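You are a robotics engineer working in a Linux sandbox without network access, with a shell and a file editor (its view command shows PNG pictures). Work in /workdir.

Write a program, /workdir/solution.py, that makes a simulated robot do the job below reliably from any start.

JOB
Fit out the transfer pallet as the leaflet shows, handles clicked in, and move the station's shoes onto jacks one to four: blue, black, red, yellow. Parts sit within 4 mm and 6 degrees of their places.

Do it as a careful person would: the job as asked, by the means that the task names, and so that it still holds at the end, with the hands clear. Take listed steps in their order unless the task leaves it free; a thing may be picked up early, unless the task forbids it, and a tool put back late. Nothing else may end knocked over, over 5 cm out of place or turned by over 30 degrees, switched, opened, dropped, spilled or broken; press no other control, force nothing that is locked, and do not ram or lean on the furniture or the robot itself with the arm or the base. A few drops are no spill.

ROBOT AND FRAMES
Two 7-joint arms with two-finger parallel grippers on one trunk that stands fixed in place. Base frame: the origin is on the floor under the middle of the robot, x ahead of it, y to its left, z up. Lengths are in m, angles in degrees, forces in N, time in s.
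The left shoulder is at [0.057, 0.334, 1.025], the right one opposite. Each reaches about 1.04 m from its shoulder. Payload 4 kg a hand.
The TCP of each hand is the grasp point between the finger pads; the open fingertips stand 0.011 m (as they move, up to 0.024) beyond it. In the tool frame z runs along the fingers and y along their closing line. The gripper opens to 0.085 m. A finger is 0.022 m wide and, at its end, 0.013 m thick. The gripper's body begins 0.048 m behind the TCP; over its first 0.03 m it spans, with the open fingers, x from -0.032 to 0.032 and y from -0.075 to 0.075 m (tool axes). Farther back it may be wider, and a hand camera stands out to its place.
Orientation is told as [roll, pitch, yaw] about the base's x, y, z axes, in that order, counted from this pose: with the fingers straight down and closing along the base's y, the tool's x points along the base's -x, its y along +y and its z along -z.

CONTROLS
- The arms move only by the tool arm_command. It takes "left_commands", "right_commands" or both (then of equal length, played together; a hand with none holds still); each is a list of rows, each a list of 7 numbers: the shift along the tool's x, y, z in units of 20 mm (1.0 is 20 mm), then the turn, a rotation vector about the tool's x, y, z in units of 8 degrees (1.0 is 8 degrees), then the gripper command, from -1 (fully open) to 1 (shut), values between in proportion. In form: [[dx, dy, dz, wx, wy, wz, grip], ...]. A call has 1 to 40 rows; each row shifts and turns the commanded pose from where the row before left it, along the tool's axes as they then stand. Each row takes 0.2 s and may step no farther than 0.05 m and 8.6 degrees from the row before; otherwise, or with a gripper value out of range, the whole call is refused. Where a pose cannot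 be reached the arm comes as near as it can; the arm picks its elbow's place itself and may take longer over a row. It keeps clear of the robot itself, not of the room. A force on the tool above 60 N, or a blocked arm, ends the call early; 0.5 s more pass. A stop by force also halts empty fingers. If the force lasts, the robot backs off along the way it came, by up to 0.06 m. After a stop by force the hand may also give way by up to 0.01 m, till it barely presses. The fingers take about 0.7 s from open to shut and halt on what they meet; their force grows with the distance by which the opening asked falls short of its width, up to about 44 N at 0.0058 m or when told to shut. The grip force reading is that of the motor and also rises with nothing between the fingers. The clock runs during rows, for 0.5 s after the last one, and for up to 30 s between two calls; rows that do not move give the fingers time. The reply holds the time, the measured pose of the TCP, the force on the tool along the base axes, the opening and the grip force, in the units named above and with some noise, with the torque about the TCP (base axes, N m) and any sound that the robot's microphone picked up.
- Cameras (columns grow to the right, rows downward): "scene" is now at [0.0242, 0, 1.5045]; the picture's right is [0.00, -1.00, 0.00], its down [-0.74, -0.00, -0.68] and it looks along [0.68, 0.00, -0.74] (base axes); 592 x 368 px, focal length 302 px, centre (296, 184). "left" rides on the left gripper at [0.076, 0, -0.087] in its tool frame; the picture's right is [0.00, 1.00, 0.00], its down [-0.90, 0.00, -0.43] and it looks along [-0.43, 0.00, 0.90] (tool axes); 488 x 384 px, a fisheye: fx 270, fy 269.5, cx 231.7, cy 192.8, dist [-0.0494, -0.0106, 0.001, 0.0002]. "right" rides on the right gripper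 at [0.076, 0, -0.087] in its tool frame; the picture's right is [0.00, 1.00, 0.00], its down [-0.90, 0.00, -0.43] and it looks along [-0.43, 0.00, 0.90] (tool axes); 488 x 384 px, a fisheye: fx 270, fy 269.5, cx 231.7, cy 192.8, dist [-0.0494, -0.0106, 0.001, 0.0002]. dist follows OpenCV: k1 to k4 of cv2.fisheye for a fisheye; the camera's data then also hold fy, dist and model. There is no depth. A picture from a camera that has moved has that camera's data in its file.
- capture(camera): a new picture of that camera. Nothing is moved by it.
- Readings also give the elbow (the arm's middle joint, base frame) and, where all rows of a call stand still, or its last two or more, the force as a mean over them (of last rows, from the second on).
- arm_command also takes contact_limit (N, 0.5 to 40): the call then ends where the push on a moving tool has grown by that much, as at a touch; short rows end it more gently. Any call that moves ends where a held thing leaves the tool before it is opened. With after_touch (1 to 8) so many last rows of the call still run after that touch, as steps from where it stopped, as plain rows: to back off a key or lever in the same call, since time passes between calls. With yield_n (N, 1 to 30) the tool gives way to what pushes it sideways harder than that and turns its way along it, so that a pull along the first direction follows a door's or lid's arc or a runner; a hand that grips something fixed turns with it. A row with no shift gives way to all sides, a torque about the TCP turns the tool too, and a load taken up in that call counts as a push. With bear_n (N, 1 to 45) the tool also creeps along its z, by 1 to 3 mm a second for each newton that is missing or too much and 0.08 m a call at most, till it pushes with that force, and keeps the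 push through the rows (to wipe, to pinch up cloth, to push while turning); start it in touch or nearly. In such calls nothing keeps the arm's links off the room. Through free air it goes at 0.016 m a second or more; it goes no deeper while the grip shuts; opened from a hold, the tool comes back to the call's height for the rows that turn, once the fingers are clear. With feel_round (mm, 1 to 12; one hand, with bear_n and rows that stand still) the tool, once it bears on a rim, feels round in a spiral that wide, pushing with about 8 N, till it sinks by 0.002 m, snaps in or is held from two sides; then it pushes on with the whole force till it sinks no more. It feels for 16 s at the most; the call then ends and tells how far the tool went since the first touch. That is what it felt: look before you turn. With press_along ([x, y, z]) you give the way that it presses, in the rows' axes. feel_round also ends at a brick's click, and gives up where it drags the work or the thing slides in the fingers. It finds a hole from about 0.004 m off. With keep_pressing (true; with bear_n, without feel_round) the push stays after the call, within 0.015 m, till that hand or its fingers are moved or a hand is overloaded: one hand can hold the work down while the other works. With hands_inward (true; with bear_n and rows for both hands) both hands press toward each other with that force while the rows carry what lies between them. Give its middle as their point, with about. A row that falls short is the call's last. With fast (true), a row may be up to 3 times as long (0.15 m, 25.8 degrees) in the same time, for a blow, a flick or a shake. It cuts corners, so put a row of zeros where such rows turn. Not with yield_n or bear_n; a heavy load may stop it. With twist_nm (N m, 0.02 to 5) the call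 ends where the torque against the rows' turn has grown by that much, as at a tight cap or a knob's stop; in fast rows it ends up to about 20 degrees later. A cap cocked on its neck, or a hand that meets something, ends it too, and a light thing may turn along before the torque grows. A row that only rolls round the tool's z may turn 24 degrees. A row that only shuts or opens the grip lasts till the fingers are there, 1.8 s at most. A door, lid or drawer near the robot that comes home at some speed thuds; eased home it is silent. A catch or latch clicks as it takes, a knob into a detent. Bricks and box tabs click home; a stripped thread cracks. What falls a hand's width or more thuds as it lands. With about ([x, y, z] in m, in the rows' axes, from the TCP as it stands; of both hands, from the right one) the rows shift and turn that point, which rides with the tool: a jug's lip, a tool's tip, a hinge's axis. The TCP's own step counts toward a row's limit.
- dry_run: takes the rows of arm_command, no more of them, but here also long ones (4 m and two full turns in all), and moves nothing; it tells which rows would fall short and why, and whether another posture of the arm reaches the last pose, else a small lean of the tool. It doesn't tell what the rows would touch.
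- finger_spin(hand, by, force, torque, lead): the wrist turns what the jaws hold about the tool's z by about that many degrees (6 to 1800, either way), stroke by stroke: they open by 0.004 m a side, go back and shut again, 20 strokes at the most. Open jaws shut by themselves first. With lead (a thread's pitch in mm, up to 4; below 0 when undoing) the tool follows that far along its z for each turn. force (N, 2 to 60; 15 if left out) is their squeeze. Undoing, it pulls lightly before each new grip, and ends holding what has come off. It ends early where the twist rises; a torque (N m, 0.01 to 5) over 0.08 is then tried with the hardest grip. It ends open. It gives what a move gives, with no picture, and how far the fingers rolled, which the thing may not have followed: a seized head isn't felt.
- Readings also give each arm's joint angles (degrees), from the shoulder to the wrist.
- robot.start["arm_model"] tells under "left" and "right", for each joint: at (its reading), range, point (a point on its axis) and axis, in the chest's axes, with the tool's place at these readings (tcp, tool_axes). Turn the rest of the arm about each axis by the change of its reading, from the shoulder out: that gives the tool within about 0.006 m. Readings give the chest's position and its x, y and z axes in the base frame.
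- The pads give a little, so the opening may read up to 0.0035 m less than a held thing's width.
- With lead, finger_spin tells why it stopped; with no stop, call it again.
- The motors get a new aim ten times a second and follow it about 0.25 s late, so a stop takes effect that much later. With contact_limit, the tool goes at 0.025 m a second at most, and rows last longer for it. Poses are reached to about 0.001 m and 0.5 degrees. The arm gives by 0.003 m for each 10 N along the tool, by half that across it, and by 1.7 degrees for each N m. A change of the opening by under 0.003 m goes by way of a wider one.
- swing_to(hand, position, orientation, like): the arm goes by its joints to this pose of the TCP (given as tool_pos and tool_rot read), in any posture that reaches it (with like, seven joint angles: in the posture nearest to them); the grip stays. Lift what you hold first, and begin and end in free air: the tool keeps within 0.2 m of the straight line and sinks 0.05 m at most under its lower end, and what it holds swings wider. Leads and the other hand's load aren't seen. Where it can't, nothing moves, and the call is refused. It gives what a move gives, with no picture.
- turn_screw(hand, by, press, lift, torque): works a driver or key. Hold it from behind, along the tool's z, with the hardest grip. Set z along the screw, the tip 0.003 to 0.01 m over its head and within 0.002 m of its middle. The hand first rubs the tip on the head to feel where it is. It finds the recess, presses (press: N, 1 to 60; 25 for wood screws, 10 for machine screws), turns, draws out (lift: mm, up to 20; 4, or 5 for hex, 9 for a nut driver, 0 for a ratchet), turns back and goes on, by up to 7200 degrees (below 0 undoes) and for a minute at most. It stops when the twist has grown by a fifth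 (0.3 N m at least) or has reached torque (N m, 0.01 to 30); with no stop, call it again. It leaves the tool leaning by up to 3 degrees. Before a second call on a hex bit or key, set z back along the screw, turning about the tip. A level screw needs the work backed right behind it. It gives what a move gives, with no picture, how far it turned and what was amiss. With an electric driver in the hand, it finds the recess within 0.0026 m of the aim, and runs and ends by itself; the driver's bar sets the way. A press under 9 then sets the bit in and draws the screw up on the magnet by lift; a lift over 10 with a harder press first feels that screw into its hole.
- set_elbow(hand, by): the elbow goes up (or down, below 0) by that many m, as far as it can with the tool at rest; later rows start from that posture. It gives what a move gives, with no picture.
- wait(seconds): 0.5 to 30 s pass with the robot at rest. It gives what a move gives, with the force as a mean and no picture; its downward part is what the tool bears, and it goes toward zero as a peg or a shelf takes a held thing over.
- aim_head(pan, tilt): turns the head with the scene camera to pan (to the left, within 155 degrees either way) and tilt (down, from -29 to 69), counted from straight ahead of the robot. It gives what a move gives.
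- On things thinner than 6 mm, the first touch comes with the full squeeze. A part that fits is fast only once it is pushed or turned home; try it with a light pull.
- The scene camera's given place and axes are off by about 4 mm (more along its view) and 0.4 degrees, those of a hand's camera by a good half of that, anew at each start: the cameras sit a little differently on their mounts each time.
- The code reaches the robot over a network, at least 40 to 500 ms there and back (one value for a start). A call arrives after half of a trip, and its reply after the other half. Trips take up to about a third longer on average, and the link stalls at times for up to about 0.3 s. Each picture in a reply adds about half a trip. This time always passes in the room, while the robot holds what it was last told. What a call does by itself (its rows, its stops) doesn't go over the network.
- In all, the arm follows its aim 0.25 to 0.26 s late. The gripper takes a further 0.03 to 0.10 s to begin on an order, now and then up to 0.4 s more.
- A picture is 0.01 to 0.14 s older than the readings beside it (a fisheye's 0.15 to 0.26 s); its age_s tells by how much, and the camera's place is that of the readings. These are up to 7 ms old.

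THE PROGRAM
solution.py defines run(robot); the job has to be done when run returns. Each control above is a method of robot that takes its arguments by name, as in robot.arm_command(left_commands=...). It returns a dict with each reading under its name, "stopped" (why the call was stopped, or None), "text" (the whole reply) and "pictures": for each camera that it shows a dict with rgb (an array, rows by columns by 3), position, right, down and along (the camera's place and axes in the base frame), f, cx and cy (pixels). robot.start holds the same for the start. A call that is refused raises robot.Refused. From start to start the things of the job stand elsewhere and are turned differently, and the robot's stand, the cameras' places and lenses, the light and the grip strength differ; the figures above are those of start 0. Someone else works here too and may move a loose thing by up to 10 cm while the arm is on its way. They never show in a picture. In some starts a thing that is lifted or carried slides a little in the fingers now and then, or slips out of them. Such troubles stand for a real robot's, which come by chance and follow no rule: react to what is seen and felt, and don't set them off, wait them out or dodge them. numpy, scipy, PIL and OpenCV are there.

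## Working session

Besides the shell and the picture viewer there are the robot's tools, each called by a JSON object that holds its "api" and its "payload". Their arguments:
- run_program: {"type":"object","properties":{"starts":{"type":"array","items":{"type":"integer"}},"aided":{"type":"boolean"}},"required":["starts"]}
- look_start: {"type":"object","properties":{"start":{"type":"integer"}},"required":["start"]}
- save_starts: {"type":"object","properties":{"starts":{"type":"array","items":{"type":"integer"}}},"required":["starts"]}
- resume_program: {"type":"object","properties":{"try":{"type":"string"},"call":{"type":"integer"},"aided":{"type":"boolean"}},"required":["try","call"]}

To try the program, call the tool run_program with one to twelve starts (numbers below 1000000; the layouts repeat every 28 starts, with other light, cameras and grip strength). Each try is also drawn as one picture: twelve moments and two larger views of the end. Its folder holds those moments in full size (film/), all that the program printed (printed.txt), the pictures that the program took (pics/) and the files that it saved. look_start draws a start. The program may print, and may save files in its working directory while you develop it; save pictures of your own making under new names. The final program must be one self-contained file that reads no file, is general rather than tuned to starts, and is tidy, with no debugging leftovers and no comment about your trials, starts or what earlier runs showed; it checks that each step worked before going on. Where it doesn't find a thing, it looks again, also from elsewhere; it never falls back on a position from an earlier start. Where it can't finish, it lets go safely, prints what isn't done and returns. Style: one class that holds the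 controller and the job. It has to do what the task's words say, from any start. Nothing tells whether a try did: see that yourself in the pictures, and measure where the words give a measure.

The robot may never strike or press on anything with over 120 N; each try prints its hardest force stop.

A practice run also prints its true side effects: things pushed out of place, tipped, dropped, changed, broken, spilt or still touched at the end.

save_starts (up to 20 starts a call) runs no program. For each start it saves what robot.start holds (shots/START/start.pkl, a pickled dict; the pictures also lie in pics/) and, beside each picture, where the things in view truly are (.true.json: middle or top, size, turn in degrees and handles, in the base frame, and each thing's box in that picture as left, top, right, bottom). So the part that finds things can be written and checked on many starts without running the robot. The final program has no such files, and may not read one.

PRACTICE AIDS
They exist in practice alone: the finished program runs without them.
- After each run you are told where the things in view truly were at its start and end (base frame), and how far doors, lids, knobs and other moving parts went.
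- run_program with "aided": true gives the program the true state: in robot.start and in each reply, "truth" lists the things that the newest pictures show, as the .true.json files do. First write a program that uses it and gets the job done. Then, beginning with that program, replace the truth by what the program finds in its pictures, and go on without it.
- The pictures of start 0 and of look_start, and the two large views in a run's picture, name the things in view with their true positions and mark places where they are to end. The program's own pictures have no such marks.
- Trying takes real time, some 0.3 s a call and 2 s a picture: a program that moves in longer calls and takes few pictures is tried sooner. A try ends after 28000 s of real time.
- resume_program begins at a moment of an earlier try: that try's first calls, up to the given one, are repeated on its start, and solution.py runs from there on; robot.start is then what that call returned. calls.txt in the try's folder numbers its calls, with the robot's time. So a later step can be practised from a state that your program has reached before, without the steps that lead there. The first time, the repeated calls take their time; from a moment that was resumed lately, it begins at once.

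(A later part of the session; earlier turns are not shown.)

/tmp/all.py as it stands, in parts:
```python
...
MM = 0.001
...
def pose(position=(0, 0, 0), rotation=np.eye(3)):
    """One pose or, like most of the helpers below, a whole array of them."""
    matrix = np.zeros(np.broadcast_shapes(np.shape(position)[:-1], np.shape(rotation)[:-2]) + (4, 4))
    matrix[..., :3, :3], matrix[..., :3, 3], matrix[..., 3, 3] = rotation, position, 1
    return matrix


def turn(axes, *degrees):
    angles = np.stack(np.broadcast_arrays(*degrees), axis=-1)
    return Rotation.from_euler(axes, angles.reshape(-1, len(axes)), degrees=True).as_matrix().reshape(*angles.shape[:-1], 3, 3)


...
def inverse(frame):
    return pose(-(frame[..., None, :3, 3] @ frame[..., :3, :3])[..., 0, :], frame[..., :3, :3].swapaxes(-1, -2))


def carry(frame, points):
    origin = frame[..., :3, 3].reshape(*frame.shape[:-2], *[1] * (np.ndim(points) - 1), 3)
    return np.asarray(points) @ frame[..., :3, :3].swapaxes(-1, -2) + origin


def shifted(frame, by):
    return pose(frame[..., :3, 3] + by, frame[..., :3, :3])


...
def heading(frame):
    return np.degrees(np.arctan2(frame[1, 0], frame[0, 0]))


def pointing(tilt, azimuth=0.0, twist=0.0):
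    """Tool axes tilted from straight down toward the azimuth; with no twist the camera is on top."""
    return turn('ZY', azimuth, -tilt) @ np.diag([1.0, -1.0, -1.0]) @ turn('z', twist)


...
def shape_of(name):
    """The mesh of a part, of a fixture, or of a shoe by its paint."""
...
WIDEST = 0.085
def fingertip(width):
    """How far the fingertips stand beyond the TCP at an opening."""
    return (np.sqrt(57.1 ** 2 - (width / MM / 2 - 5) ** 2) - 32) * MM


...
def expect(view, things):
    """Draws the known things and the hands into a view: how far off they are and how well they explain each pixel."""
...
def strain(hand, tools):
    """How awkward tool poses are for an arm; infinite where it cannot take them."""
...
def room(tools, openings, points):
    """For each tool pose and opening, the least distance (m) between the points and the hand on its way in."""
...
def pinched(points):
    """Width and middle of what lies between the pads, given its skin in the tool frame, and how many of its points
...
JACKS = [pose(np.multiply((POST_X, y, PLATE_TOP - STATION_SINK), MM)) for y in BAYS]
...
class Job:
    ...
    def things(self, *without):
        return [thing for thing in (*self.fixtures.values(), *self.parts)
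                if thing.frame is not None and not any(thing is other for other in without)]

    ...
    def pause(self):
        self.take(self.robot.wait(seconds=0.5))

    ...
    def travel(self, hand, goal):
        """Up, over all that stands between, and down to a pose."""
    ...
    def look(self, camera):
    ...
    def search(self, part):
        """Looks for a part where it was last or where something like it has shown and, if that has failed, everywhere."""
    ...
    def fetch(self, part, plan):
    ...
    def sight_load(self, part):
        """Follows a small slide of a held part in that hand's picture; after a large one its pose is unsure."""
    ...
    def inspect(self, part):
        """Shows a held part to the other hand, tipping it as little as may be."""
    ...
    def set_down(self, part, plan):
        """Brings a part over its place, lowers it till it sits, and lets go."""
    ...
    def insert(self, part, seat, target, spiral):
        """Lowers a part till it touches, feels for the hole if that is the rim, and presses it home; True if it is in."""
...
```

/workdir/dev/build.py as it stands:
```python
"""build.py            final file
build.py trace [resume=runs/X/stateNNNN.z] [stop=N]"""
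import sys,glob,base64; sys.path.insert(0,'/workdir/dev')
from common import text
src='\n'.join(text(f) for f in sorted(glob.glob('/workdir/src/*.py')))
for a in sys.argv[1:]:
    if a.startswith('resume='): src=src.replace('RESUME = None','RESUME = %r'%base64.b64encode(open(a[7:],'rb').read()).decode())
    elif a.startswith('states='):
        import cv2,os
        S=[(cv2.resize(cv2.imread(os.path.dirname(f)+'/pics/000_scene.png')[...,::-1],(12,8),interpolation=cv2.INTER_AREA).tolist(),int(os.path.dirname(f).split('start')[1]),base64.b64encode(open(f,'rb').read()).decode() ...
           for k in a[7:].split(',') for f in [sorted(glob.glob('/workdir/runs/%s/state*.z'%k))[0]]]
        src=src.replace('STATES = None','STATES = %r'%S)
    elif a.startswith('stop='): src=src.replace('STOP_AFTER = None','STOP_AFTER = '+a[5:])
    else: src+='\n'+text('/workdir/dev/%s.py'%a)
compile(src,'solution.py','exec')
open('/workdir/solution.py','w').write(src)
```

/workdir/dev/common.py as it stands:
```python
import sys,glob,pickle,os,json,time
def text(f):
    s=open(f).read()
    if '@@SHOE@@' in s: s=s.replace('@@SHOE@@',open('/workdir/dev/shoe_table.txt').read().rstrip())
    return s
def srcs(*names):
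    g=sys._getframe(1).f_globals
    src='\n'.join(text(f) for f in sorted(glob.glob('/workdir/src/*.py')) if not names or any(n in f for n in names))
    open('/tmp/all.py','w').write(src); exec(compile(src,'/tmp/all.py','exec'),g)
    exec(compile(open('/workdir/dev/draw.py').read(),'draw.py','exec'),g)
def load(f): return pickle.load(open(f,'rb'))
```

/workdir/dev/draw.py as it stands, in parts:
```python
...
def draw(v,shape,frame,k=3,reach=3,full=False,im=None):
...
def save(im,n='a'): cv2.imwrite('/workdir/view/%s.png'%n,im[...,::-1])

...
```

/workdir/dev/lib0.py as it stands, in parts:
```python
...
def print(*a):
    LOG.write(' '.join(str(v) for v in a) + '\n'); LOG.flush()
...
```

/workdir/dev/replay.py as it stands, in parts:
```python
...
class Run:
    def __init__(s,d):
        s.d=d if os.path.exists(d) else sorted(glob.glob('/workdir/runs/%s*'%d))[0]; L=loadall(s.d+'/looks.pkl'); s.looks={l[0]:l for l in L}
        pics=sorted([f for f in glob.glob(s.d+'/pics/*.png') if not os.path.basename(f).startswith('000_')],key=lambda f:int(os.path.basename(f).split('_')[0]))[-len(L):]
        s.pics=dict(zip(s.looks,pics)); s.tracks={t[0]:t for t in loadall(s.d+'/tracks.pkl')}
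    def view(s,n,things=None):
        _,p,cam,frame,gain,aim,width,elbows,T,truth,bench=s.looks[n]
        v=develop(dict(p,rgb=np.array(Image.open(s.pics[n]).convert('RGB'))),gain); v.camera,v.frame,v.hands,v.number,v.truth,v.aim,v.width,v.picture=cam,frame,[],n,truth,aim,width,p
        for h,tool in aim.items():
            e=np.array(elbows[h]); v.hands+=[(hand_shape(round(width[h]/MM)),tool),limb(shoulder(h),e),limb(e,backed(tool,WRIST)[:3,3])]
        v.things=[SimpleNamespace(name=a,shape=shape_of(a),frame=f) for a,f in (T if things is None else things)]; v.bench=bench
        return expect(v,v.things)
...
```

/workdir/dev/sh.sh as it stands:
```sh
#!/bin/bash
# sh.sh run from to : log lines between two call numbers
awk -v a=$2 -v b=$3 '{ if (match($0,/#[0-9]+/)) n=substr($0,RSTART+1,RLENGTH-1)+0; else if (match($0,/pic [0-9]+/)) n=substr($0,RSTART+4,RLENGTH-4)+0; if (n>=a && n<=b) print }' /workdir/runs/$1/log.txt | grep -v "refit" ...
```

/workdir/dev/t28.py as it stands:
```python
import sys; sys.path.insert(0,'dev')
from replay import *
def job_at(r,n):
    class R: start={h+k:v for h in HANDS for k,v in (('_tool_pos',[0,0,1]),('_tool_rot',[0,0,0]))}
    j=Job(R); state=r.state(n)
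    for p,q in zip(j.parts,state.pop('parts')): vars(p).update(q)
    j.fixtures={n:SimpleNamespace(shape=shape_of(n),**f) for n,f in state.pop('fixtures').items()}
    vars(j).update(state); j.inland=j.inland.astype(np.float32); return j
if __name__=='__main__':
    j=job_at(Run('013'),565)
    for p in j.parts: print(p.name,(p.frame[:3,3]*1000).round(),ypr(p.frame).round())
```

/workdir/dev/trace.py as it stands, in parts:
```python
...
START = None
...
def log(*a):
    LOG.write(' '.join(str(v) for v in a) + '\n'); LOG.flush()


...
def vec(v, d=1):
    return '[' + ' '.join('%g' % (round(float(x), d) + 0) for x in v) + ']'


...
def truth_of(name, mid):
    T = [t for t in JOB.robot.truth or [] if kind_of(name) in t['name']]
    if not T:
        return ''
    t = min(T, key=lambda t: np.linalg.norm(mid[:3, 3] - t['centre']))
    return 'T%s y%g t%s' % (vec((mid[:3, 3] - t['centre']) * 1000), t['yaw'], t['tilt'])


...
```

View /workdir/view/a.png

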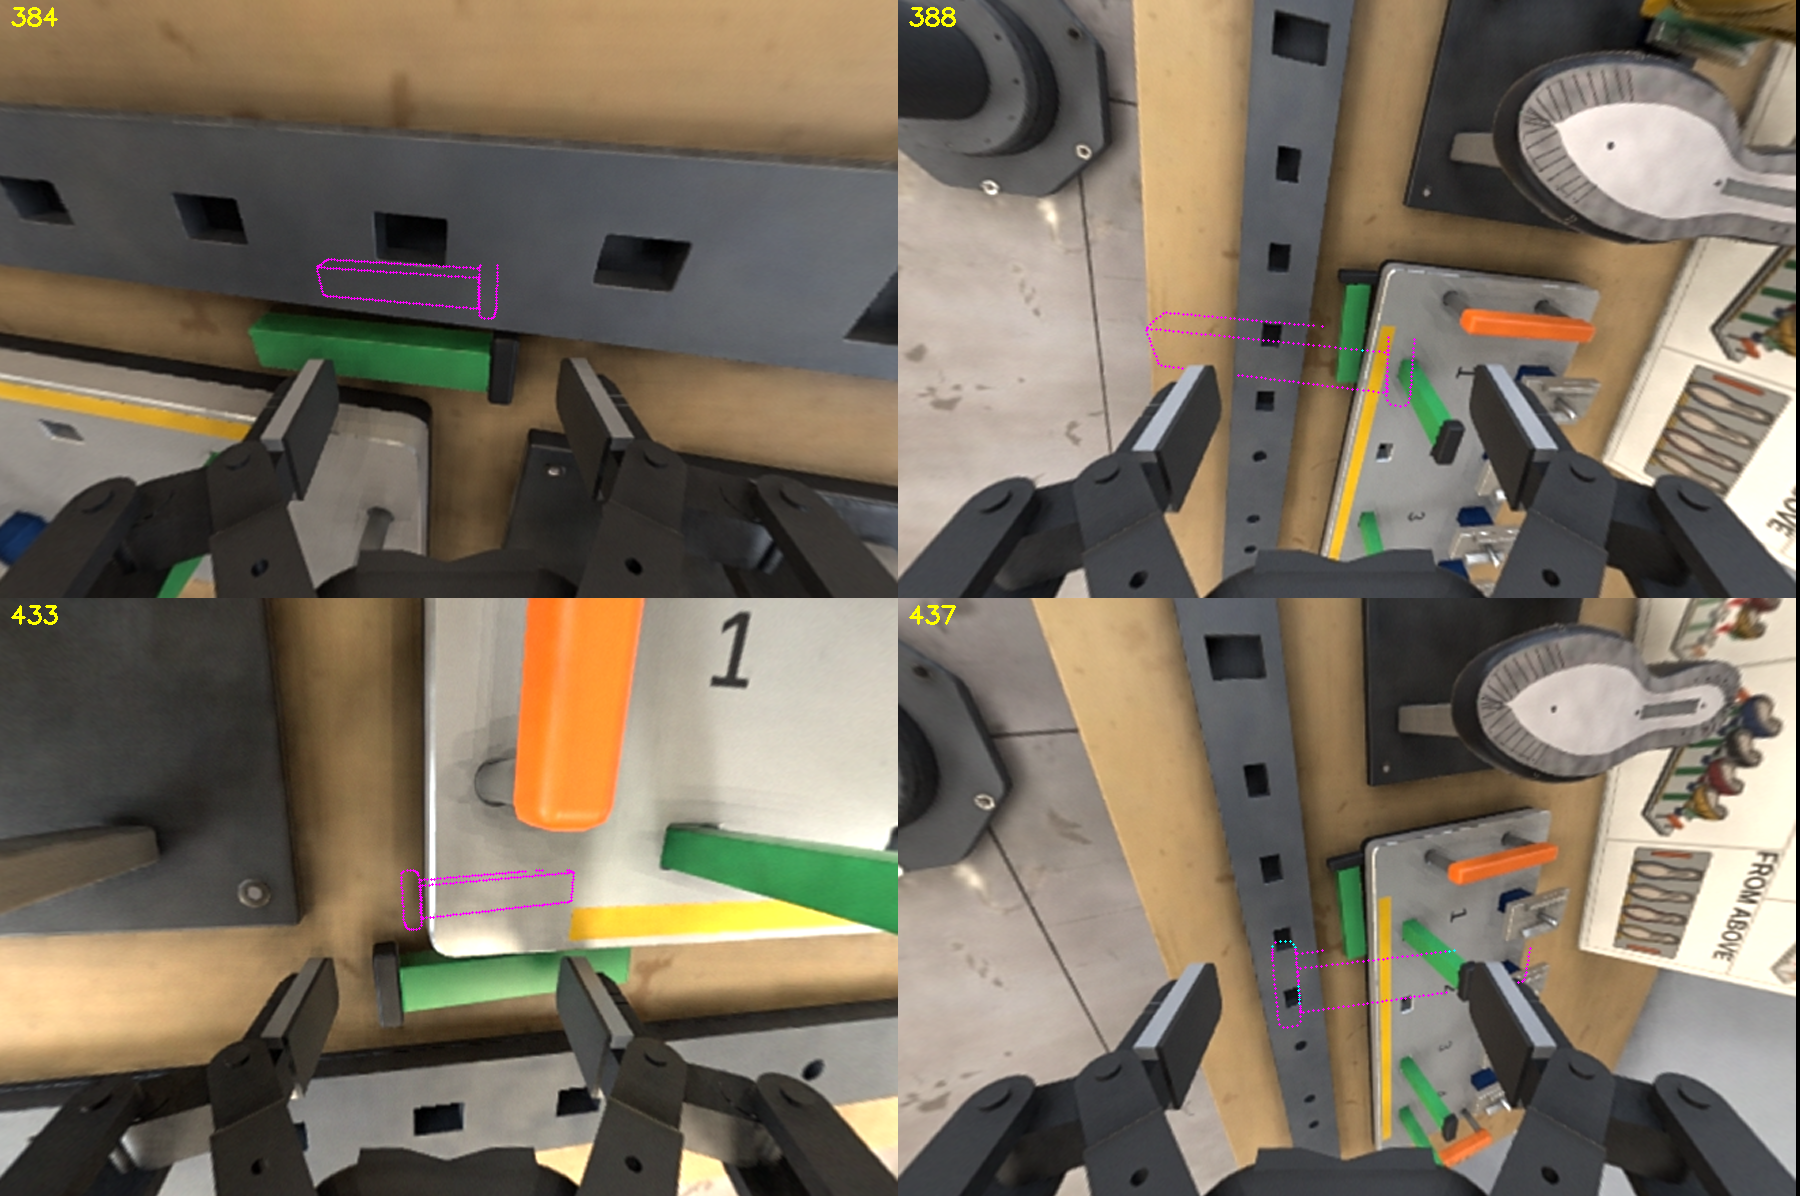

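```bash
cd /workdir; python3 - <<'E'
import re
s=open('dev/replay.py').read()
s=s.replace("""key=lambda f:int(os.path.basename(f).split('_')[0]))[-len(L):]""","""key=lambda f:int(os.path.basename(f).split('_')[0]))
        pics=pics[:len(pics)-('VERDICT' in open(s.d+'/log.txt').read())][-len(L):]""")
open('dev/replay.py','w').write(s)
E
cat > dev/ov.sh <<'E'
#!/bin/bash
# ov.sh run [from to] : overview
awk -v a=${2:-0} -v b=${3:-99999} '{ if (match($0,/#[0-9]+/)) n=substr($0,RSTART+1,RLENGTH-1)+0; if (n>=a && n<=b) print }' /workdir/runs/$1/log.txt | grep -E "fetch|SETBACK|search ->|abandon|drag|lose |hand_over|set_down|press|VERDICT|END|Error" | sed 's/^ *//; s/ t[0-9]* / /; s/ z \[[^]]*\] y \[[^]]*\]//; s/\[0 0 0\]//; s/ str / s/; s/ cost / c/' | cut -c1-${4:-120}
E
chmod +x dev/ov.sh; dev/ov.sh 018_start125 100 414; dev/ov.sh 018_start125 680
```

```text
#106 set_down c4.3 pallet [759 -48 750][-180 0 0] tilt 45 az 1 s1.2
#121 fetch post [536 238 739][-68 0 0] c1.0 right at [-5 0 38] w 35 o 60 tilt 30 az 112 s0.5
#136 set_down c0.5 pallet [817 -112 750][-180 0 0] tilt 30 az 0 s0.0
#146 fetch post [592 160 743][-180 0 0] c0.3 right at [-5 0 30] w 35 o 60 tilt 15 az 0 s0.2
#161 set_down c0.2 pallet [816 -289 750][180 0 0] tilt 15 az -0 s0.1
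#171 fetch post [532 -234 739][-90 0 0] c0.8 right at [-3 0 37] w 35 o 60 tilt 15 az 90 s0.4
#186 set_down c0.3 pallet [816 -377 750][180 0 0] tilt 15 az 0 s0.1
#196 fetch post [1016 203 744][104 -12 -58] cinf 
#196 lose post [1016 203 744][104 -12 -58]
SETBACK no grip gets the post on its way
#211 search -> post|  (40s)
#240 search -> | [1002 146 753][84 -14 -58] (49s)
#240 fetch post [1002 146 753][84 -14 -58] cinf 
#240 drag post
#247 lose post [1002 146 753][84 -14 -58]
SETBACK no grip gets the post on its way
#263 search -> post|  (38s)
#291 search -> | [570 355 739][11 0 0] (65s)
#291 fetch post [570 355 739][11 0 0] c4.7 right at [7 0 40] w 35 o 60 tilt 45 az 11 s0.9
#306 set_down c4.1 pallet [817 -202 750] tilt 45 az -0 s2.5
#316 fetch rest [639 53 739][-163 0 0] c0.3 right at [-5 0 75] w 30 o 56 tilt 15 az 17 s0.0
#331 set_down c0.1 pallet [701 -114 750][-180 0 0] tilt 15 az 1 s0.0
#340 fetch rest [552 52 739][154 0 0] c0.3 right at [0 0 66] w 12 o 40 tilt 0 az 128 s0.0
#355 set_down c0.3 pallet [701 -202 750][180 0 0] tilt 0 az -69 s0.2
#365 fetch rest [525 -8 739][70 0 0] c0.2 right at [0 0 74] w 30 o 56 tilt 0 az -28 s0.0
#380 set_down c0.0 pallet [702 -289 750] tilt 0 az 36 s0.0
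#389 fetch rest [631 -213 739][66 0 0] c0.3 right at [0 5 67] w 12 o 40 tilt 15 az 156 s0.0
#404 set_down c0.3 pallet [702 -377 751] tilt 15 az 91 s0.2
#414 fetch blue [819 229 784] c3.1 left at [-14 -2 57] w 46 o 72 tilt 31 az -16 s0.2
#683 set_down c0.2 pallet [818 -202 799] tilt 30 az 1 s0.0
#694 fetch red [750 440 755][116 11 -79] c83.7 left at [-1 -8 63] w 42 o 68 tilt 19 az 31 s0.1
#706 lose red [751 438 754][115 12 -79]
SETBACK the left hand did not shut on the red
#722 search -> | [787 428 756][100 11 -80] (21s)
#722 fetch red [787 428 756][100 11 -80] c83.7 left at [-5 -8 63] w 44 o 68 tilt 31 az -39 s0.1
#733 lose red [788 430 754][101 12 -81]
SETBACK the left hand did not shut on the red
#749 search -> | [814 418 754][94 12 -81] (20s)
#749 fetch red [814 418 754][94 12 -81] c84.1 left at [-46 -17 70] w 26 o 52 tilt 31 az -44 s0.1
#760 lose red [813 420 754][95 12 -81]
SETBACK the left hand did not shut on the red
#776 search -> red|  (46s)
#805 search -> red|  (77s)
#820 search -> red|  (44s)
#848 search -> red|  (64s)
#848 fetch yellow [818 141 784] c5.2 right at [-90 2 70] w 66 o 85 tilt 30 az 0 s0.7
#862 set_down c3.1 pallet [817 -378 799] tilt 31 az -6 s0.5
#863 lose yellow [792 145 812][5 4 -2]
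SETBACK the yellow has left the right hand
#878 search -> red| [818 140 784][-1 0 0] (36s)
#878 fetch yellow [818 140 784][-1 0 0] c8.8 right at [-83 2 57] w 66 o 85 tilt 30 az -1 s0.8
#894 set_down c1.7 pallet [817 -378 799] tilt 32 az 0 s0.7
#895 lose yellow [818 -233 906][1 0 0]
SETBACK the yellow has left the right hand
#913 lose blue [818 -114 799]
#913 search -> blue red| [779 -241 884][36 -18 158] (55s)
#927 lose handle [760 -49 750][180 0 0]
#927 lose post [818 -114 750][180 0 0]
#927 lose rest [702 -114 750][180 0 0]
#927 search -> red| [816 -117 799][2 0 10] (56s)
#927 fetch blue [816 -117 799][2 0 10] c11.4 right at [-8 -1 69] w 43 o 52 tilt 32 az 19 s0.0
#954 hand_over c14.0 at [-79 2 60] w 66 o 85
#964 hand_over c12.5 at [-92 2 63] w 66 o 85
#974 hand_over c9.8 at [-29 -2 61] w 43 o 69
#1004 set_down c6.1 station [817 227 784] tilt 14 az 3 s0.1
#1017 fetch post [983 151 749][-62 43 51] cinf 
#1017 drag post
#1023 lose post [983 151 749][-62 43 51]
SETBACK no grip gets the post on its way
#1039 search -> | [818 -114 749][179 0 0] (51s)
#1039 fetch blue [818 228 786] c6.2 left at [-18 -2 63] w 45 o 72 tilt 31 az -16 s0.1
#1054 set_down c4.9 station [818 140 786] tilt 31 az -14 s0.0
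SETBACK the blue has slid in the fingers
#1070 set_down c5.0 station [818 140 786] tilt 18 az 24 s0.5
SETBACK the blue has slid in the fingers
#1094 hand_over c17.0 at [-83 2 57] w 66 o 85
#1104 abandon blue
#1107 lose blue [609 521 791][91 -44 -10]
#1124 search -> blue|  (44s)
#1152 search -> blue|  (73s)
#1167 search -> blue|  (47s)
#1195 search -> blue|  (75s)
#1195 fetch yellow [779 -241 884][36 -18 158] c86.8 right at [-45 0 21] w 39 o 48 tilt 43 az 47 s0.3
#1210 hand_over c7.7 at [3 -1 50] w 44 o 70
#1219 set_down c8.5 None [645 -481 857][37 -18 160] tilt 63 az 21 s1.1
#1229 lose yellow [645 -481 857][37 -18 160]
#1244 lose rest [701 -290 750]
#1244 search -> | [680 -485 825][41 2 -179] (31s)
#1244 fetch rest [703 -288 750][-2 -6 -3] c1.5 right at [0 0 44] w 11 o 36 tilt 7 az -32 s0.4
#1259 set_down c1.6 pallet [701 -290 750][180 0 0] tilt 0 az -66 s0.3
#1269 lose black [818 -202 799]
#1284 lose post [818 -202 750]
#1284 lose rest [702 -202 750][180 0 0]
#1284 search -> post rest black|  (77s)
#1300 search -> post rest black|  (85s)
#1328 search -> post black|  (100s)
#1342 search -> post|  (55s)
#1370 search -> post|  (68s)
#1370 fetch black [815 -196 799][-3 1 -9] c4.1 right at [-14 -1 56] w 43 o 68 tilt 31 az -19 s0.1
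#1385 set_down c3.8 station [818 53 786] tilt 29 az 0 s0.7
#1401 fetch rest [701 -202 750][1 -1 -5] c0.3 right at [0 0 74] w 30 o 56 tilt 5 az -80 s0.0
#1416 set_down c0.0 pallet [702 -202 750] tilt 0 az 70 s0.0
#1425 fetch red [827 413 756][89 12 -81] c84.0 left at [-1 -14 67] w 37 o 64 tilt 31 az 54 s0.1
#1437 lose red [827 412 755][89 12 -81]
SETBACK the left hand did not shut on the red
#1453 search -> post red|  (52s)
#1482 search -> red|  (76s)
#1497 search -> red|  (52s)
#1525 search -> red|  (69s)
#1525 fetch black [818 53 786] c1.0 right at [-14 -1 56] w 43 o 68 tilt 30 az 0 s0.6
#1540 set_down c0.1 pallet [818 -202 798] tilt 30 az 1 s0.0
#1551 fetch yellow [680 -485 825][41 2 -179] c9.9 right at [-14 0 24] w 26 o 52 tilt 2 az -152 s0.1
#1555 lose rest [700 -377 750]
SETBACK something near the yellow has moved
VERDICT han 1/0/0 han 1/0/0 pos 0/0/0 pos 1/0/0 pos 0/0/0 pos 1/1/0 res 0/0/0 res 1/1/1 res 0/0/0 res 0/0/0 blu 87/1/0! 
END calls 1557 3792 real 3945 cpu 1079
```

```bash
cd /workdir; for s in 112 117 118 123 125 128 133 134; do cd dev; python3 - $s <<'E'
import sys
from t28 import *
r=Run('018_start'+sys.argv[1]); n=int(sorted(glob.glob(r.d+'/state*.z'))[0][-6:-2]); j=job_at(r,n)
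T=[t for l in r.looks.values() for t in (l[9] or []) if 'leaf' in t['name'] or 'card' in t['name']][:1]
print(sys.argv[1],n,{k:(f.frame[:2,3]*1000).round().tolist()+[round(heading(f.frame))] for k,f in j.fixtures.items() if k in('leaflet','pallet')},[(t['name'],t['centre'],t['yaw']) for t in T])
E
cd ..; done; cd dev; python3 -c "
from replay import *
r=Run('018_start125'); print([n for n in r.looks if n<300]); print(sorted({t['name'] for l in r.looks.values() for t in l[9] or []}))"
```

```text
112 54 {'pallet': [760.0, -195.0, 0], 'leaflet': [969.0, -94.0, 8]} [('leaflet', [1.055, -0.08, 0.873], -82.0)]
117 56 {'pallet': [760.0, -295.0, 0], 'leaflet': [958.0, -81.0, 9]} [('leaflet', [1.044, -0.067, 0.873], -81.0)]
118 56 {'pallet': [760.0, -245.0, 0], 'leaflet': [954.0, -131.0, -11]} [('leaflet', [1.041, -0.149, 0.873], -101.0)]
123 56 {'pallet': [760.0, -245.0, 0], 'leaflet': [907.0, 64.0, -9]} [('leaflet', [1.005, 0.047, 0.873], -95.0)]
125 56 {'pallet': [760.0, -245.0, 0], 'leaflet': [995.0, 55.0, -20]} [('leaflet', [1.034, 0.015, 0.873], -101.0)]
128 54 {'pallet': [760.0, -245.0, 0], 'leaflet': [939.0, -40.0, -2]} [('leaflet', [1.025, -0.04, 0.873], -92.0)]
133 54 {'pallet': [760.0, -245.0, 0], 'leaflet': [991.0, -19.0, -3]} [('leaflet', [1.076, -0.023, 0.873], -93.0)]
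134 54 {'pallet': [760.0, -345.0, 0], 'leaflet': [947.0, -216.0, -18]} [('leaflet', [1.03, -0.244, 0.873], -108.0)]
[6, 9, 12, 15, 18, 22, 25, 28, 31, 34, 37, 40, 43, 47, 50, 53, 56, 61, 65, 69, 72, 75, 86, 95, 99, 103, 106, 110, 121, 125, 129, 133, 136, 139, 146, 150, 154, 158, 161, 164, 171, 175, 179, 183, 186, 189, 196, 200, 203, 206, 209, 211, 214, 217, 220, 223, 226, 231, 234, 237, 240, 251, 254, 257, 261, 263, 266, 269, 272, 275, 278, 282, 285, 288, 291, 295, 299]
['jack post', 'leaflet', 'pallet handle', 'scrap tray', 'small lasted shoe', 'toe rest', 'transfer pallet', 'worn wheel']
```

```bash
cd /workdir/dev; python3 - <<'E'
from t28 import *
r=Run('018_start125'); j=job_at(r,56); ims=[]
for n in (6,12,15,22,25,28):
    v=r.view(n); v.frame=v.frame@j.mounts[v.camera]; expect(v,[]); im=None
    for t in j.things(): im=draw(v,t.shape,t.frame,k=1,full=True,im=im)
    ims.append(cv2.resize(im,(660,440)))
save(np.vstack([np.hstack(ims[:3]),np.hstack(ims[3:])]))
print([(t['name'],t['centre']) for l in r.looks.values() for t in l[9] or [] if t['name'] in('scrap tray','worn wheel')][:4])
E
```

```text
[('scrap tray', [0.645, 0.9, 0.755]), ('scrap tray', [0.645, 0.9, 0.755]), ('scrap tray', [0.645, 0.9, 0.755]), ('scrap tray', [0.645, 0.9, 0.755])]
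```

View /workdir/view/a.png

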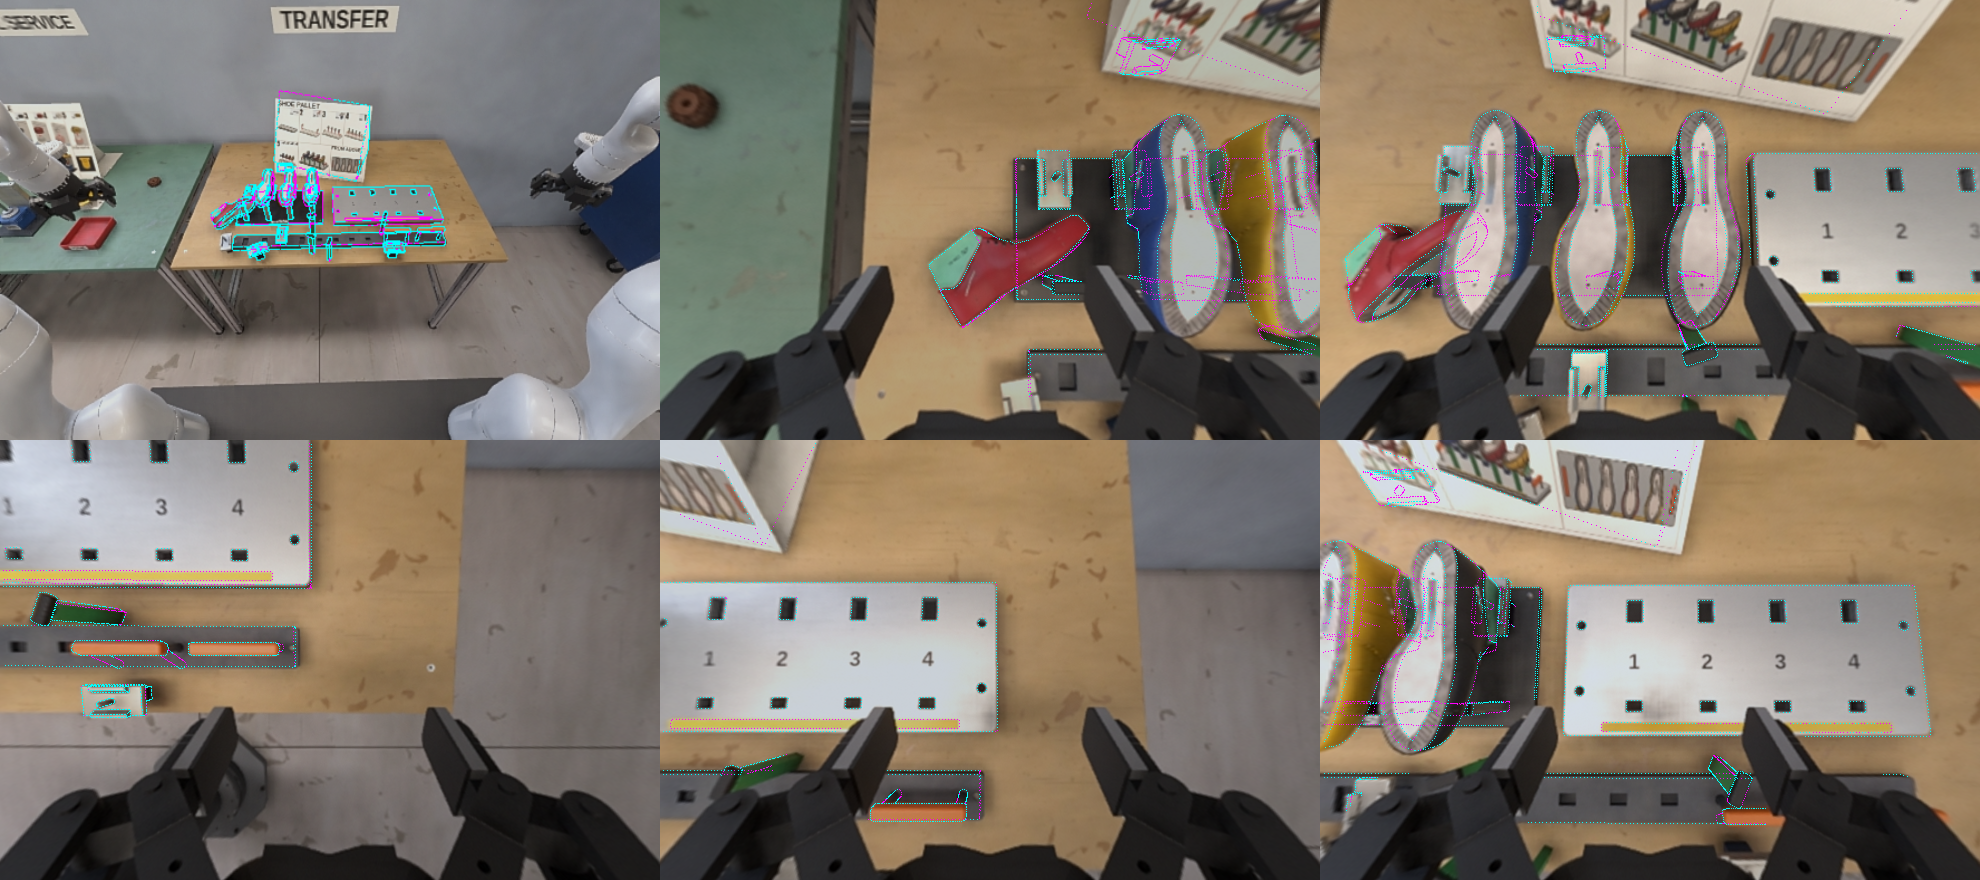

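```bash
cd /workdir/dev; cat shoe_table.txt | cut -c1-150; python3 - <<'E'
from common import *
srcs()
shape=shape_of('leather')
for tilt in (30,35,40,45,50):
  for x in (-14,-8,-2,4):
    row=[]
    for z in (50,54,58,62):
        tips=pose(np.array([x,0,z])*MM,pointing(tilt))
        w,mid,t=pinched(carry(inverse(tips),shape.skin)); tool=tips@pose((0,mid[1],-fingertip(w)))
        row.append('z%d w%.0f c%s n%d gap%.0f/%.0f'%(z,w*1000,(carry(tips,mid)[::2]*1000).round().astype(int),t,room(tool[None],[w+0.012],shape.skin)[0]*1000,room(tool[None],[w+0.024],shape.skin)[0]*1000))
    print(tilt,x,' | '.join(row))
E
```

```text
    [-148.3, 7.8, 75.5, 9.8, 75, 11.1, 68.7, 11.3, 63.6, 10.9, 60, 9.7, 59.5, 6.7, 4.7, 3.7, 4.1, 4.9, 5.8],
    [-145.6, 7.7, 77.8, 16.8, 76.4, 18.1, 69.8, 18, 62.6, 15.7, 56.8, 12.3, 56.1, 6.9, -2.2, -3.5, -2.5, 0.5, 3.3],
    [-139.5, 7.1, 80.3, 22.3, 78.2, 24.8, 70.8, 24.4, 61.6, 19.5, 53.8, 13.7, 53.9, 6.6, -8.5, -11.4, -9.5, -4.2, 0.7],
    [-130.9, 12.9, 82.7, 26.4, 80.5, 29.1, 72, 27.6, 61.7, 21.5, 53, 14.1, 52.5, -0.2, -13.6, -17.7, -14.4, -8.2, -1],
    [-118.6, 17.5, 84.7, 29.3, 82.8, 32.8, 74.1, 30.3, 61.5, 23, 52, 13.8, 51.5, -7.2, -19.3, -24.1, -20.2, -12.5, -3.1],
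    [-104.1, 20, 85.9, 30.2, 84.5, 34.8, 75.2, 31.5, 61.5, 23.3, 52.2, 13.1, 50.8, -13.2, -23.5, -28.9, -24.8, -15.9, -5.6],
    [-89.7, 19.9, 85.7, 29.5, 84.6, 34.2, 74.8, 30.8, 60.2, 21.4, 50.5, 11.3, 48.9, -16.1, -25.8, -30.9, -27.3, -17.3, -6.9],
    [-75.3, 18, 84.8, 27.1, 83.6, 31.4, 73.4, 27.6, 56.9, 19.2, 46, 10.1, 42.3, -16.7, -26, -30.6, -26.4, -17.4, -7.7],
    [-61.7, 13, 83.2, 21.7, 82.7, 25.9, 70.9, 23.1, 51.6, 15.8, 33.9, 8.9, 25.1, -14.6, -23.9, -28.7, -24.7, -16.3, -8.5],
    [-52.5, 9.3, 81.9, 16.8, 81.4, 21.4, 69.6, 19.6, 47.3, 12.8, 22.1, 10.3, 4, -12.4, -21.7, -26.5, -22.8, -14.2, -11.2],
    [-44.2, 7.4, 80.7, 14.8, 80.5, 19.2, 68.3, 18.2, 46.2, 11, 19.2, 8.7, 0, -10.9, -20.6, -24.9, -21.6, -12.2, -9.6],
    [-30.3, 7.4, 79.9, 15, 79.7, 18.5, 68.1, 18.3, 47.1, 12.3, 25.4, 8.6, 0, -9.4, -18.9, -22.5, -20.4, -12.6, -8.9],
    [-15.5, 9.2, 81, 17.6, 80.7, 20, 68.1, 20, 51.2, 14.6, 33.9, 8.7, 0, -9.7, -19, -22, -21.1, -14.8, -8.9],
    [-0.8, 9.7, 82, 19.1, 81.5, 21.4, 68.2, 21.4, 54.2, 17.2, 41.7, 8.8, 0, -9.4, -19.1, -22.4, -22.2, -17.3, -9.1],
    [8.9, 7.4, 82, 18.5, 81.5, 20.6, 68.2, 20.5, 54.2, 16.5, 42.3, 8.7, 0, -7.1, -18.3, -21.4, -21.2, -16.7, -9.1],
    [17.2, 3.8, 82.2, 16.7, 81.5, 18.4, 68.2, 17.8, 53.3, 14.1, 38.1, 8.9, 0, -3.9, -16.4, -18.6, -18.2, -14.1, -9.3],
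    [24.6, 0.3, 82.5, 12.9, 81.6, 14.7, 68.3, 13.8, 51.3, 10.5, 34.2, 5.2, 0, -0.3, -12.7, -14.6, -13.7, -10.8, -5.7],
    [28.3, 0.3, 82, 8, 81.7, 9.2, 68.4, 8.5, 50.4, 5.5, 32.4, 1.3, 22.7, -0.3, -7.6, -8.8, -8.4, -5.8, -2],
    [31.2, 0.3, 80.3, 1.8, 80.2, 2, 68.5, 1.7, 49.5, 1, 34.6, 0.5, 33.7, -0.3, -1.3, -1.5, -1.9, -1, -0.5]
30 -14 z50 w44 c[-20  62] n23 gap5/10 | z54 w44 c[-19  63] n23 gap6/12 | z58 w43 c[-19  66] n17 gap6/12 | z62 w43 c[-18  68] n14 gap6/12
30 -8 z50 w44 c[-13  62] n26 gap6/12 | z54 w43 c[-13  64] n27 gap6/12 | z58 w43 c[-13  66] n24 gap6/12 | z62 w44 c[-12  68] n17 gap6/12
30 -2 z50 w44 c[-9 63] n35 gap6/12 | z54 w44 c[-9 65] n32 gap6/12 | z58 w44 c[-7 66] n31 gap6/12 | z62 w44 c[-7 68] n26 gap6/12
30 4 z50 w44 c[-3 64] n41 gap6/12 | z54 w44 c[-3 66] n34 gap6/12 | z58 w44 c[-1 67] n28 gap6/12 | z62 w44 c[-1 69] n26 gap6/12
35 -14 z50 w44 c[-20  61] n22 gap3/6 | z54 w44 c[-20  63] n22 gap4/10 | z58 w44 c[-20  65] n17 gap6/12 | z62 w43 c[-18  68] n14 gap6/12
35 -8 z50 w44 c[-16  62] n25 gap4/9 | z54 w44 c[-14  63] n25 gap6/11 | z58 w43 c[-13  65] n23 gap6/12 | z62 w44 c[-12  68] n17 gap6/12
35 -2 z50 w44 c[-11  62] n31 gap4/9 | z54 w44 c[-10  64] n31 gap6/12 | z58 w44 c[-9 66] n31 gap6/12 | z62 w44 c[-7 69] n26 gap6/12
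35 4 z50 w44 c[-5 63] n40 gap6/11 | z54 w44 c[-5 65] n36 gap6/12 | z58 w44 c[-3 67] n31 gap6/12 | z62 w44 c[-1 69] n26 gap6/12
40 -14 z50 w45 c[-29  63] n11 gap0/2 | z54 w44 c[-22  63] n24 gap2/5 | z58 w44 c[-22  65] n17 gap5/8 | z62 w43 c[-19  68] n15 gap6/12
40 -8 z50 w44 c[-17  61] n25 gap1/5 | z54 w44 c[-15  63] n26 gap3/7 | z58 w43 c[-15  65] n23 gap6/10 | z62 w44 c[-13  67] n18 gap6/12
40 -2 z50 w44 c[-11  62] n31 gap2/5 | z54 w44 c[-10  64] n31 gap4/9 | z58 w44 c[-10  65] n29 gap6/11 | z62 w44 c[-8 68] n26 gap6/12
40 4 z50 w44 c[-6 62] n39 gap3/6 | z54 w44 c[-6 65] n36 gap6/10 | z58 w44 c[-4 67] n34 gap6/12 | z62 w44 c[-2 69] n27 gap6/12
45 -14 z50 w46 c[-32  64] n4 gap0/0 | z54 w44 c[-30  65] n10 gap0/2 | z58 w43 c[-25  65] n24 gap0/4 | z62 w44 c[-22  68] n19 gap3/6
45 -8 z50 w44 c[-17  61] n25 gap0/0 | z54 w44 c[-16  62] n25 gap0/4 | z58 w44 c[-16  65] n24 gap1/6 | z62 w43 c[-14  67] n17 gap5/9
45 -2 z50 w45 c[-12  61] n28 gap0/1 | z54 w44 c[-11  64] n29 gap1/4 | z58 w44 c[-11  65] n27 gap3/6 | z62 w44 c[-10  68] n27 gap6/10
45 4 z50 w44 c[-8 62] n36 gap0/1 | z54 w44 c[-7 64] n39 gap2/5 | z58 w44 c[-5 67] n36 gap5/9 | z62 w44 c[-3 69] n31 gap6/11
50 -14 z50 w46 c[-32  62] n5 gap0/0 | z54 w45 c[-34  65] n4 gap0/0 | z58 w44 c[-31  66] n10 gap0/0 | z62 w44 c[-23  67] n22 gap0/3
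50 -8 z50 w45 c[-19  62] n23 gap0/0 | z54 w44 c[-17  62] n24 gap0/0 | z58 w44 c[-17  64] n23 gap0/2 | z62 w43 c[-17  67] n19 gap2/5
50 -2 z50 w44 c[-13  61] n27 gap0/0 | z54 w44 c[-13  63] n30 gap0/0 | z58 w44 c[-11  65] n29 gap0/2 | z62 w44 c[-11  67] n28 gap2/5
50 4 z50 w44 c[-8 62] n35 gap0/0 | z54 w44 c[-8 64] n37 gap0/0 | z58 w44 c[-6 66] n38 gap1/2 | z62 w44 c[-5 68] n33 gap3/6
```

```bash
cd /workdir; dev/ov.sh 018_start128 514 1130; dev/sh.sh 018_start128 514 560 170
```

```text
#514 set_down c0.9 pallet [817 -289 799] tilt 10 az 7 s0.9
SETBACK the red has slid in the fingers
#538 hand_over c15.9 at [-90 2 70] w 66 o 85
#578 hand_over c5.4 at [-16 -1 55] w 43 o 69
#618 hand_over c12.7 at [-89 2 63] w 66 o 85
#657 hand_over c4.1 at [-16 -1 55] w 43 o 69
#697 hand_over c16.0 at [-90 2 70] w 66 o 85
SETBACK the left hand did not get where it was sent
#714 hand_over c17.8 at [-90 2 71] w 66 o 85
#741 set_down c9.1 station [816 53 784] tilt 45 az 1 s1.1
SETBACK the red has slid in the fingers
#757 hand_over c6.8 at [-14 -1 48] w 43 o 69
SETBACK the right hand did not get where it was sent
#774 hand_over c7.5 at [-3 -1 56] w 44 o 70
#814 hand_over c18.4 at [-91 2 70] w 66 o 85
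#853 hand_over c5.8 at [-20 -2 68] w 41 o 67
#883 lose red [650 20 889][-54 69 22]
SETBACK the red has left the right hand
#898 lose blue [816 -113 799]
#898 search -> | [658 -129 759][-90 3 72] (27s)
#898 fetch blue [816 -116 800][4 -1 9] c4.6 right at [-16 -1 55] w 43 o 60 tilt 18 az 32 s0.2
#925 hand_over c19.2 at [-94 2 75] w 64 o 85
#935 hand_over c14.9 at [-94 3 76] w 64 o 85
#945 hand_over c11.2 at [-90 2 70] w 66 o 85
#985 hand_over c7.7 at [-18 -1 62] w 43 o 69
#1027 hand_over c12.6 at [-87 2 64] w 66 o 85
#1066 hand_over c8.3 at [-17 -1 62] w 43 o 69
#1094 set_down c2.2 pallet [816 -113 799] tilt 30 az -0 s0.0
#1109 fetch red [658 -129 759][-90 3 72] c6.7 left at [-91 -7 67] w 39 o 64 tilt 32 az -120 s0.2
#1125 hand_over c4.1 at [-18 -1 62] w 43 o 69
follow red pic 514 m0.59 l0.55 c0.4 pads [2.2 -0.1 4][-0.9 4.2 0.6] 
#514 sight_load -> [0.2 0 4.5][-1.2 4.8 0.9] T[3.4 -0.3 1.9] y174 t40 
#514 t1101 deliver red
#514 t1101 set_down cost 0.9 pallet [817 -289 799][0 0 0] tilt 10 az 7 str 0.9
follow red pic 517 m0.55 l0.46 c0.4 pads [0.7 0 1.6][-0.9 1.8 0.5] 
#517 sight_load -> [0.2 0 4.5][-1.2 4.8 0.9] T[2.2 0.3 3.9] y179 t3 (4s)
#519 right n22 STOP [809.2 -290.4 900.3] F[-0.3 -1.3 -2.1] w44.2 3
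#520 the right tool went since the first touch: [-0.0046, -0.0037, -0.0002]
follow red pic 522 m0.62 l0.61 c0.5 pads [4.8 -1.1 9.2][-1.1 10.4 1.9] 
#522 sight_load -> [3.3 -1.1 14.5][-2.6 15.2 2.6] T[3 -0.1 2.9] y178 t10 UNSURE (3s)
#522 insert -> False [8.2 -6.4 23.7][-1 -10.5 -2] (29s)
follow red pic 525 m0.62 l0.60 c0.5 pads [0.3 0 0.2][0.1 0.3 0] 
#525 sight_load -> [3.3 -1.1 14.5][-2.6 15.2 2.6] T[2.7 0.5 3.5] y178 t10 UNSURE 
SETBACK the red has slid in the fingers
#525 t1134 deliver red
#525 t1134 inspect red
track red pic 530+533+536+538 m0.70 l0.83 c2.1 pads [-1.4 0.2 3.9][-0.7 -0.9 0.1] 
track red pic 530+533+536+538 m0.70 l0.84 c2.1 pads [-1.5 0.3 3.9][-0.7 -0.9 0.1] 
#538 measure_load -> True [0.2 -0.8 17.3][-3.3 14.3 2.2] T[0.7 0.7 0] y-127 t26 bar 0.54 (24s)
#538 t1163 hand_over cost 15.9 at [-90 2 70] z [0.5 0 -0.9] y [0 1 0] w 66 o 85
track red pic 543+546+548 m0.76 l0.83 c2.2 pads [0.3 0.2 -1.1][-0.2 -0.1 0.4] 
#548 measure_load -> True [0.4 -0.6 16.2][-3.5 14.2 2.6] T[0.4 -0.4 1] y117 t9 bar 0.53 (12s)
follow red pic 552 m0.81 l0.87 c0.5 base [0 1.3 2.7][0.4 -0.7 -0.3] T[0.4 0.9 3.7] y117 t9
follow red pic 556 m0.73 l0.84 c0.5 base [-1.4 1.1 -0.8][-0.1 1.4 0.2] T[-1 2 2.9] y117 t9
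follow red pic 560 m0.72 l0.85 c0.5 base [-0.3 0 -0.4][-0.3 -0.5 0.2] T[-1.3 3 3.4] y118 t9
#560 attach -> grip force 19.3 width 63.3 bar 0.55 
```

```bash
cd /workdir/dev; cat > x4.py <<'E'

def experiment(j):
    shape = shape_of('leather')
    part = next(p for p in j.parts if p.name == 'black')
    lists = {128: [(30, -14, 56, 0), (30, -24, 56, 0), (30, -32, 58, 0), (40, -9, 57, 0), (40, -18, 59, 0), (30, -40, 62, 0), (40, -10, 58, 8), (30, -8, 56, 0)],
             125: [(20, -18, 55, 0), (20, -28, 55, 0), (20, -36, 55, 0), (20, -12, 55, 0), (20, -44, 58, 0), (30, -20, 52, 0), (30, -24, 62, 0), (30, -75, 60, 0)],
             118: [(40, -22, 62, 0), (40, -14, 58, 0), (40, -18, 60, 8), (30, -24, 56, 8), (30, -28, 54, 0), (35, -20, 56, 0), (30, -62, 58, 0), (30, -92, 62, 0)]}
    station = j.fixtures['station'].frame
    jack = JACKS[3]
    def state(tag):
        j.pause()
        j.look('right')
        F, T = np.zeros(3), np.zeros(3)
        rep = j.robot.wait(seconds=3)
        log('   X', tag, truth_of('black', part.frame @ pose(shape.middle)), 'F', rep['right_wrist_force'], 'T', rep['right_wrist_torque'], 'tcp', rep['right_tool_pos'], 'gf', rep['right_grasp_force'], rep['right_gripper_width'])
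    for tilt, x, z, skew in lists[START]:
        try:
            while part.frame is None:
                j.search(part)
            tips = pose(np.array([x, 0, z]) * MM, pointing(tilt) @ turn('x', skew))
            w, mid, t = pinched(carry(inverse(tips), shape.skin))
            tool = tips @ pose((0, mid[1], -fingertip(w)))
            log('X grip', tilt, x, z, skew, 'contact', vec(carry(tips, mid) * 1000, 0), 'y', vec(tool[:3, 1], 2), 'gap', room(tool[None], [w + 0.024], shape.skin), 'strain', strain('right', part.frame @ tool))
            j.fetch(part, SimpleNamespace(cost=0, hand='right', grip=SimpleNamespace(frame=tool, width=w, opening=min(w + 0.024, WIDEST))))
            state('lifted')
            here = j.aim['right']
            j.travel('right', shifted(here, (-0.02, -0.3, 0.08)))
            j.travel('right', shifted(here, (0, 0, 0.01)))
            state('moved')
            j.robot.wait(seconds=25)
            state('waited')
            j.sight_load(part)
            if part.unsure:
                j.inspect(part)
            target = SimpleNamespace(frame=station @ jack, local=jack, base='station', depth=0.018, price=0)
            j.set_down(part, SimpleNamespace(cost=0, target=target, release=min(w + 0.024, WIDEST)))
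        except RuntimeError as e:
            log('X failed', e)
            if part.hand:
                break
E
cd ..; python3 dev/build.py trace x4 states=018_start128,018_start125,018_start118; python3 - <<'E'
import sys; sys.path.insert(0,'/workdir/dev')
from common import *
srcs()
s=shape_of('leather'); c=s.corners; v=np.linalg.det(c)/6; print(v.sum()*1e6,(c.sum(1)/4*v[:,None]).sum(0)/v.sum()*1000)
E
```

```text
377.3614962766668 [-48.96   0.6   54.63]
```

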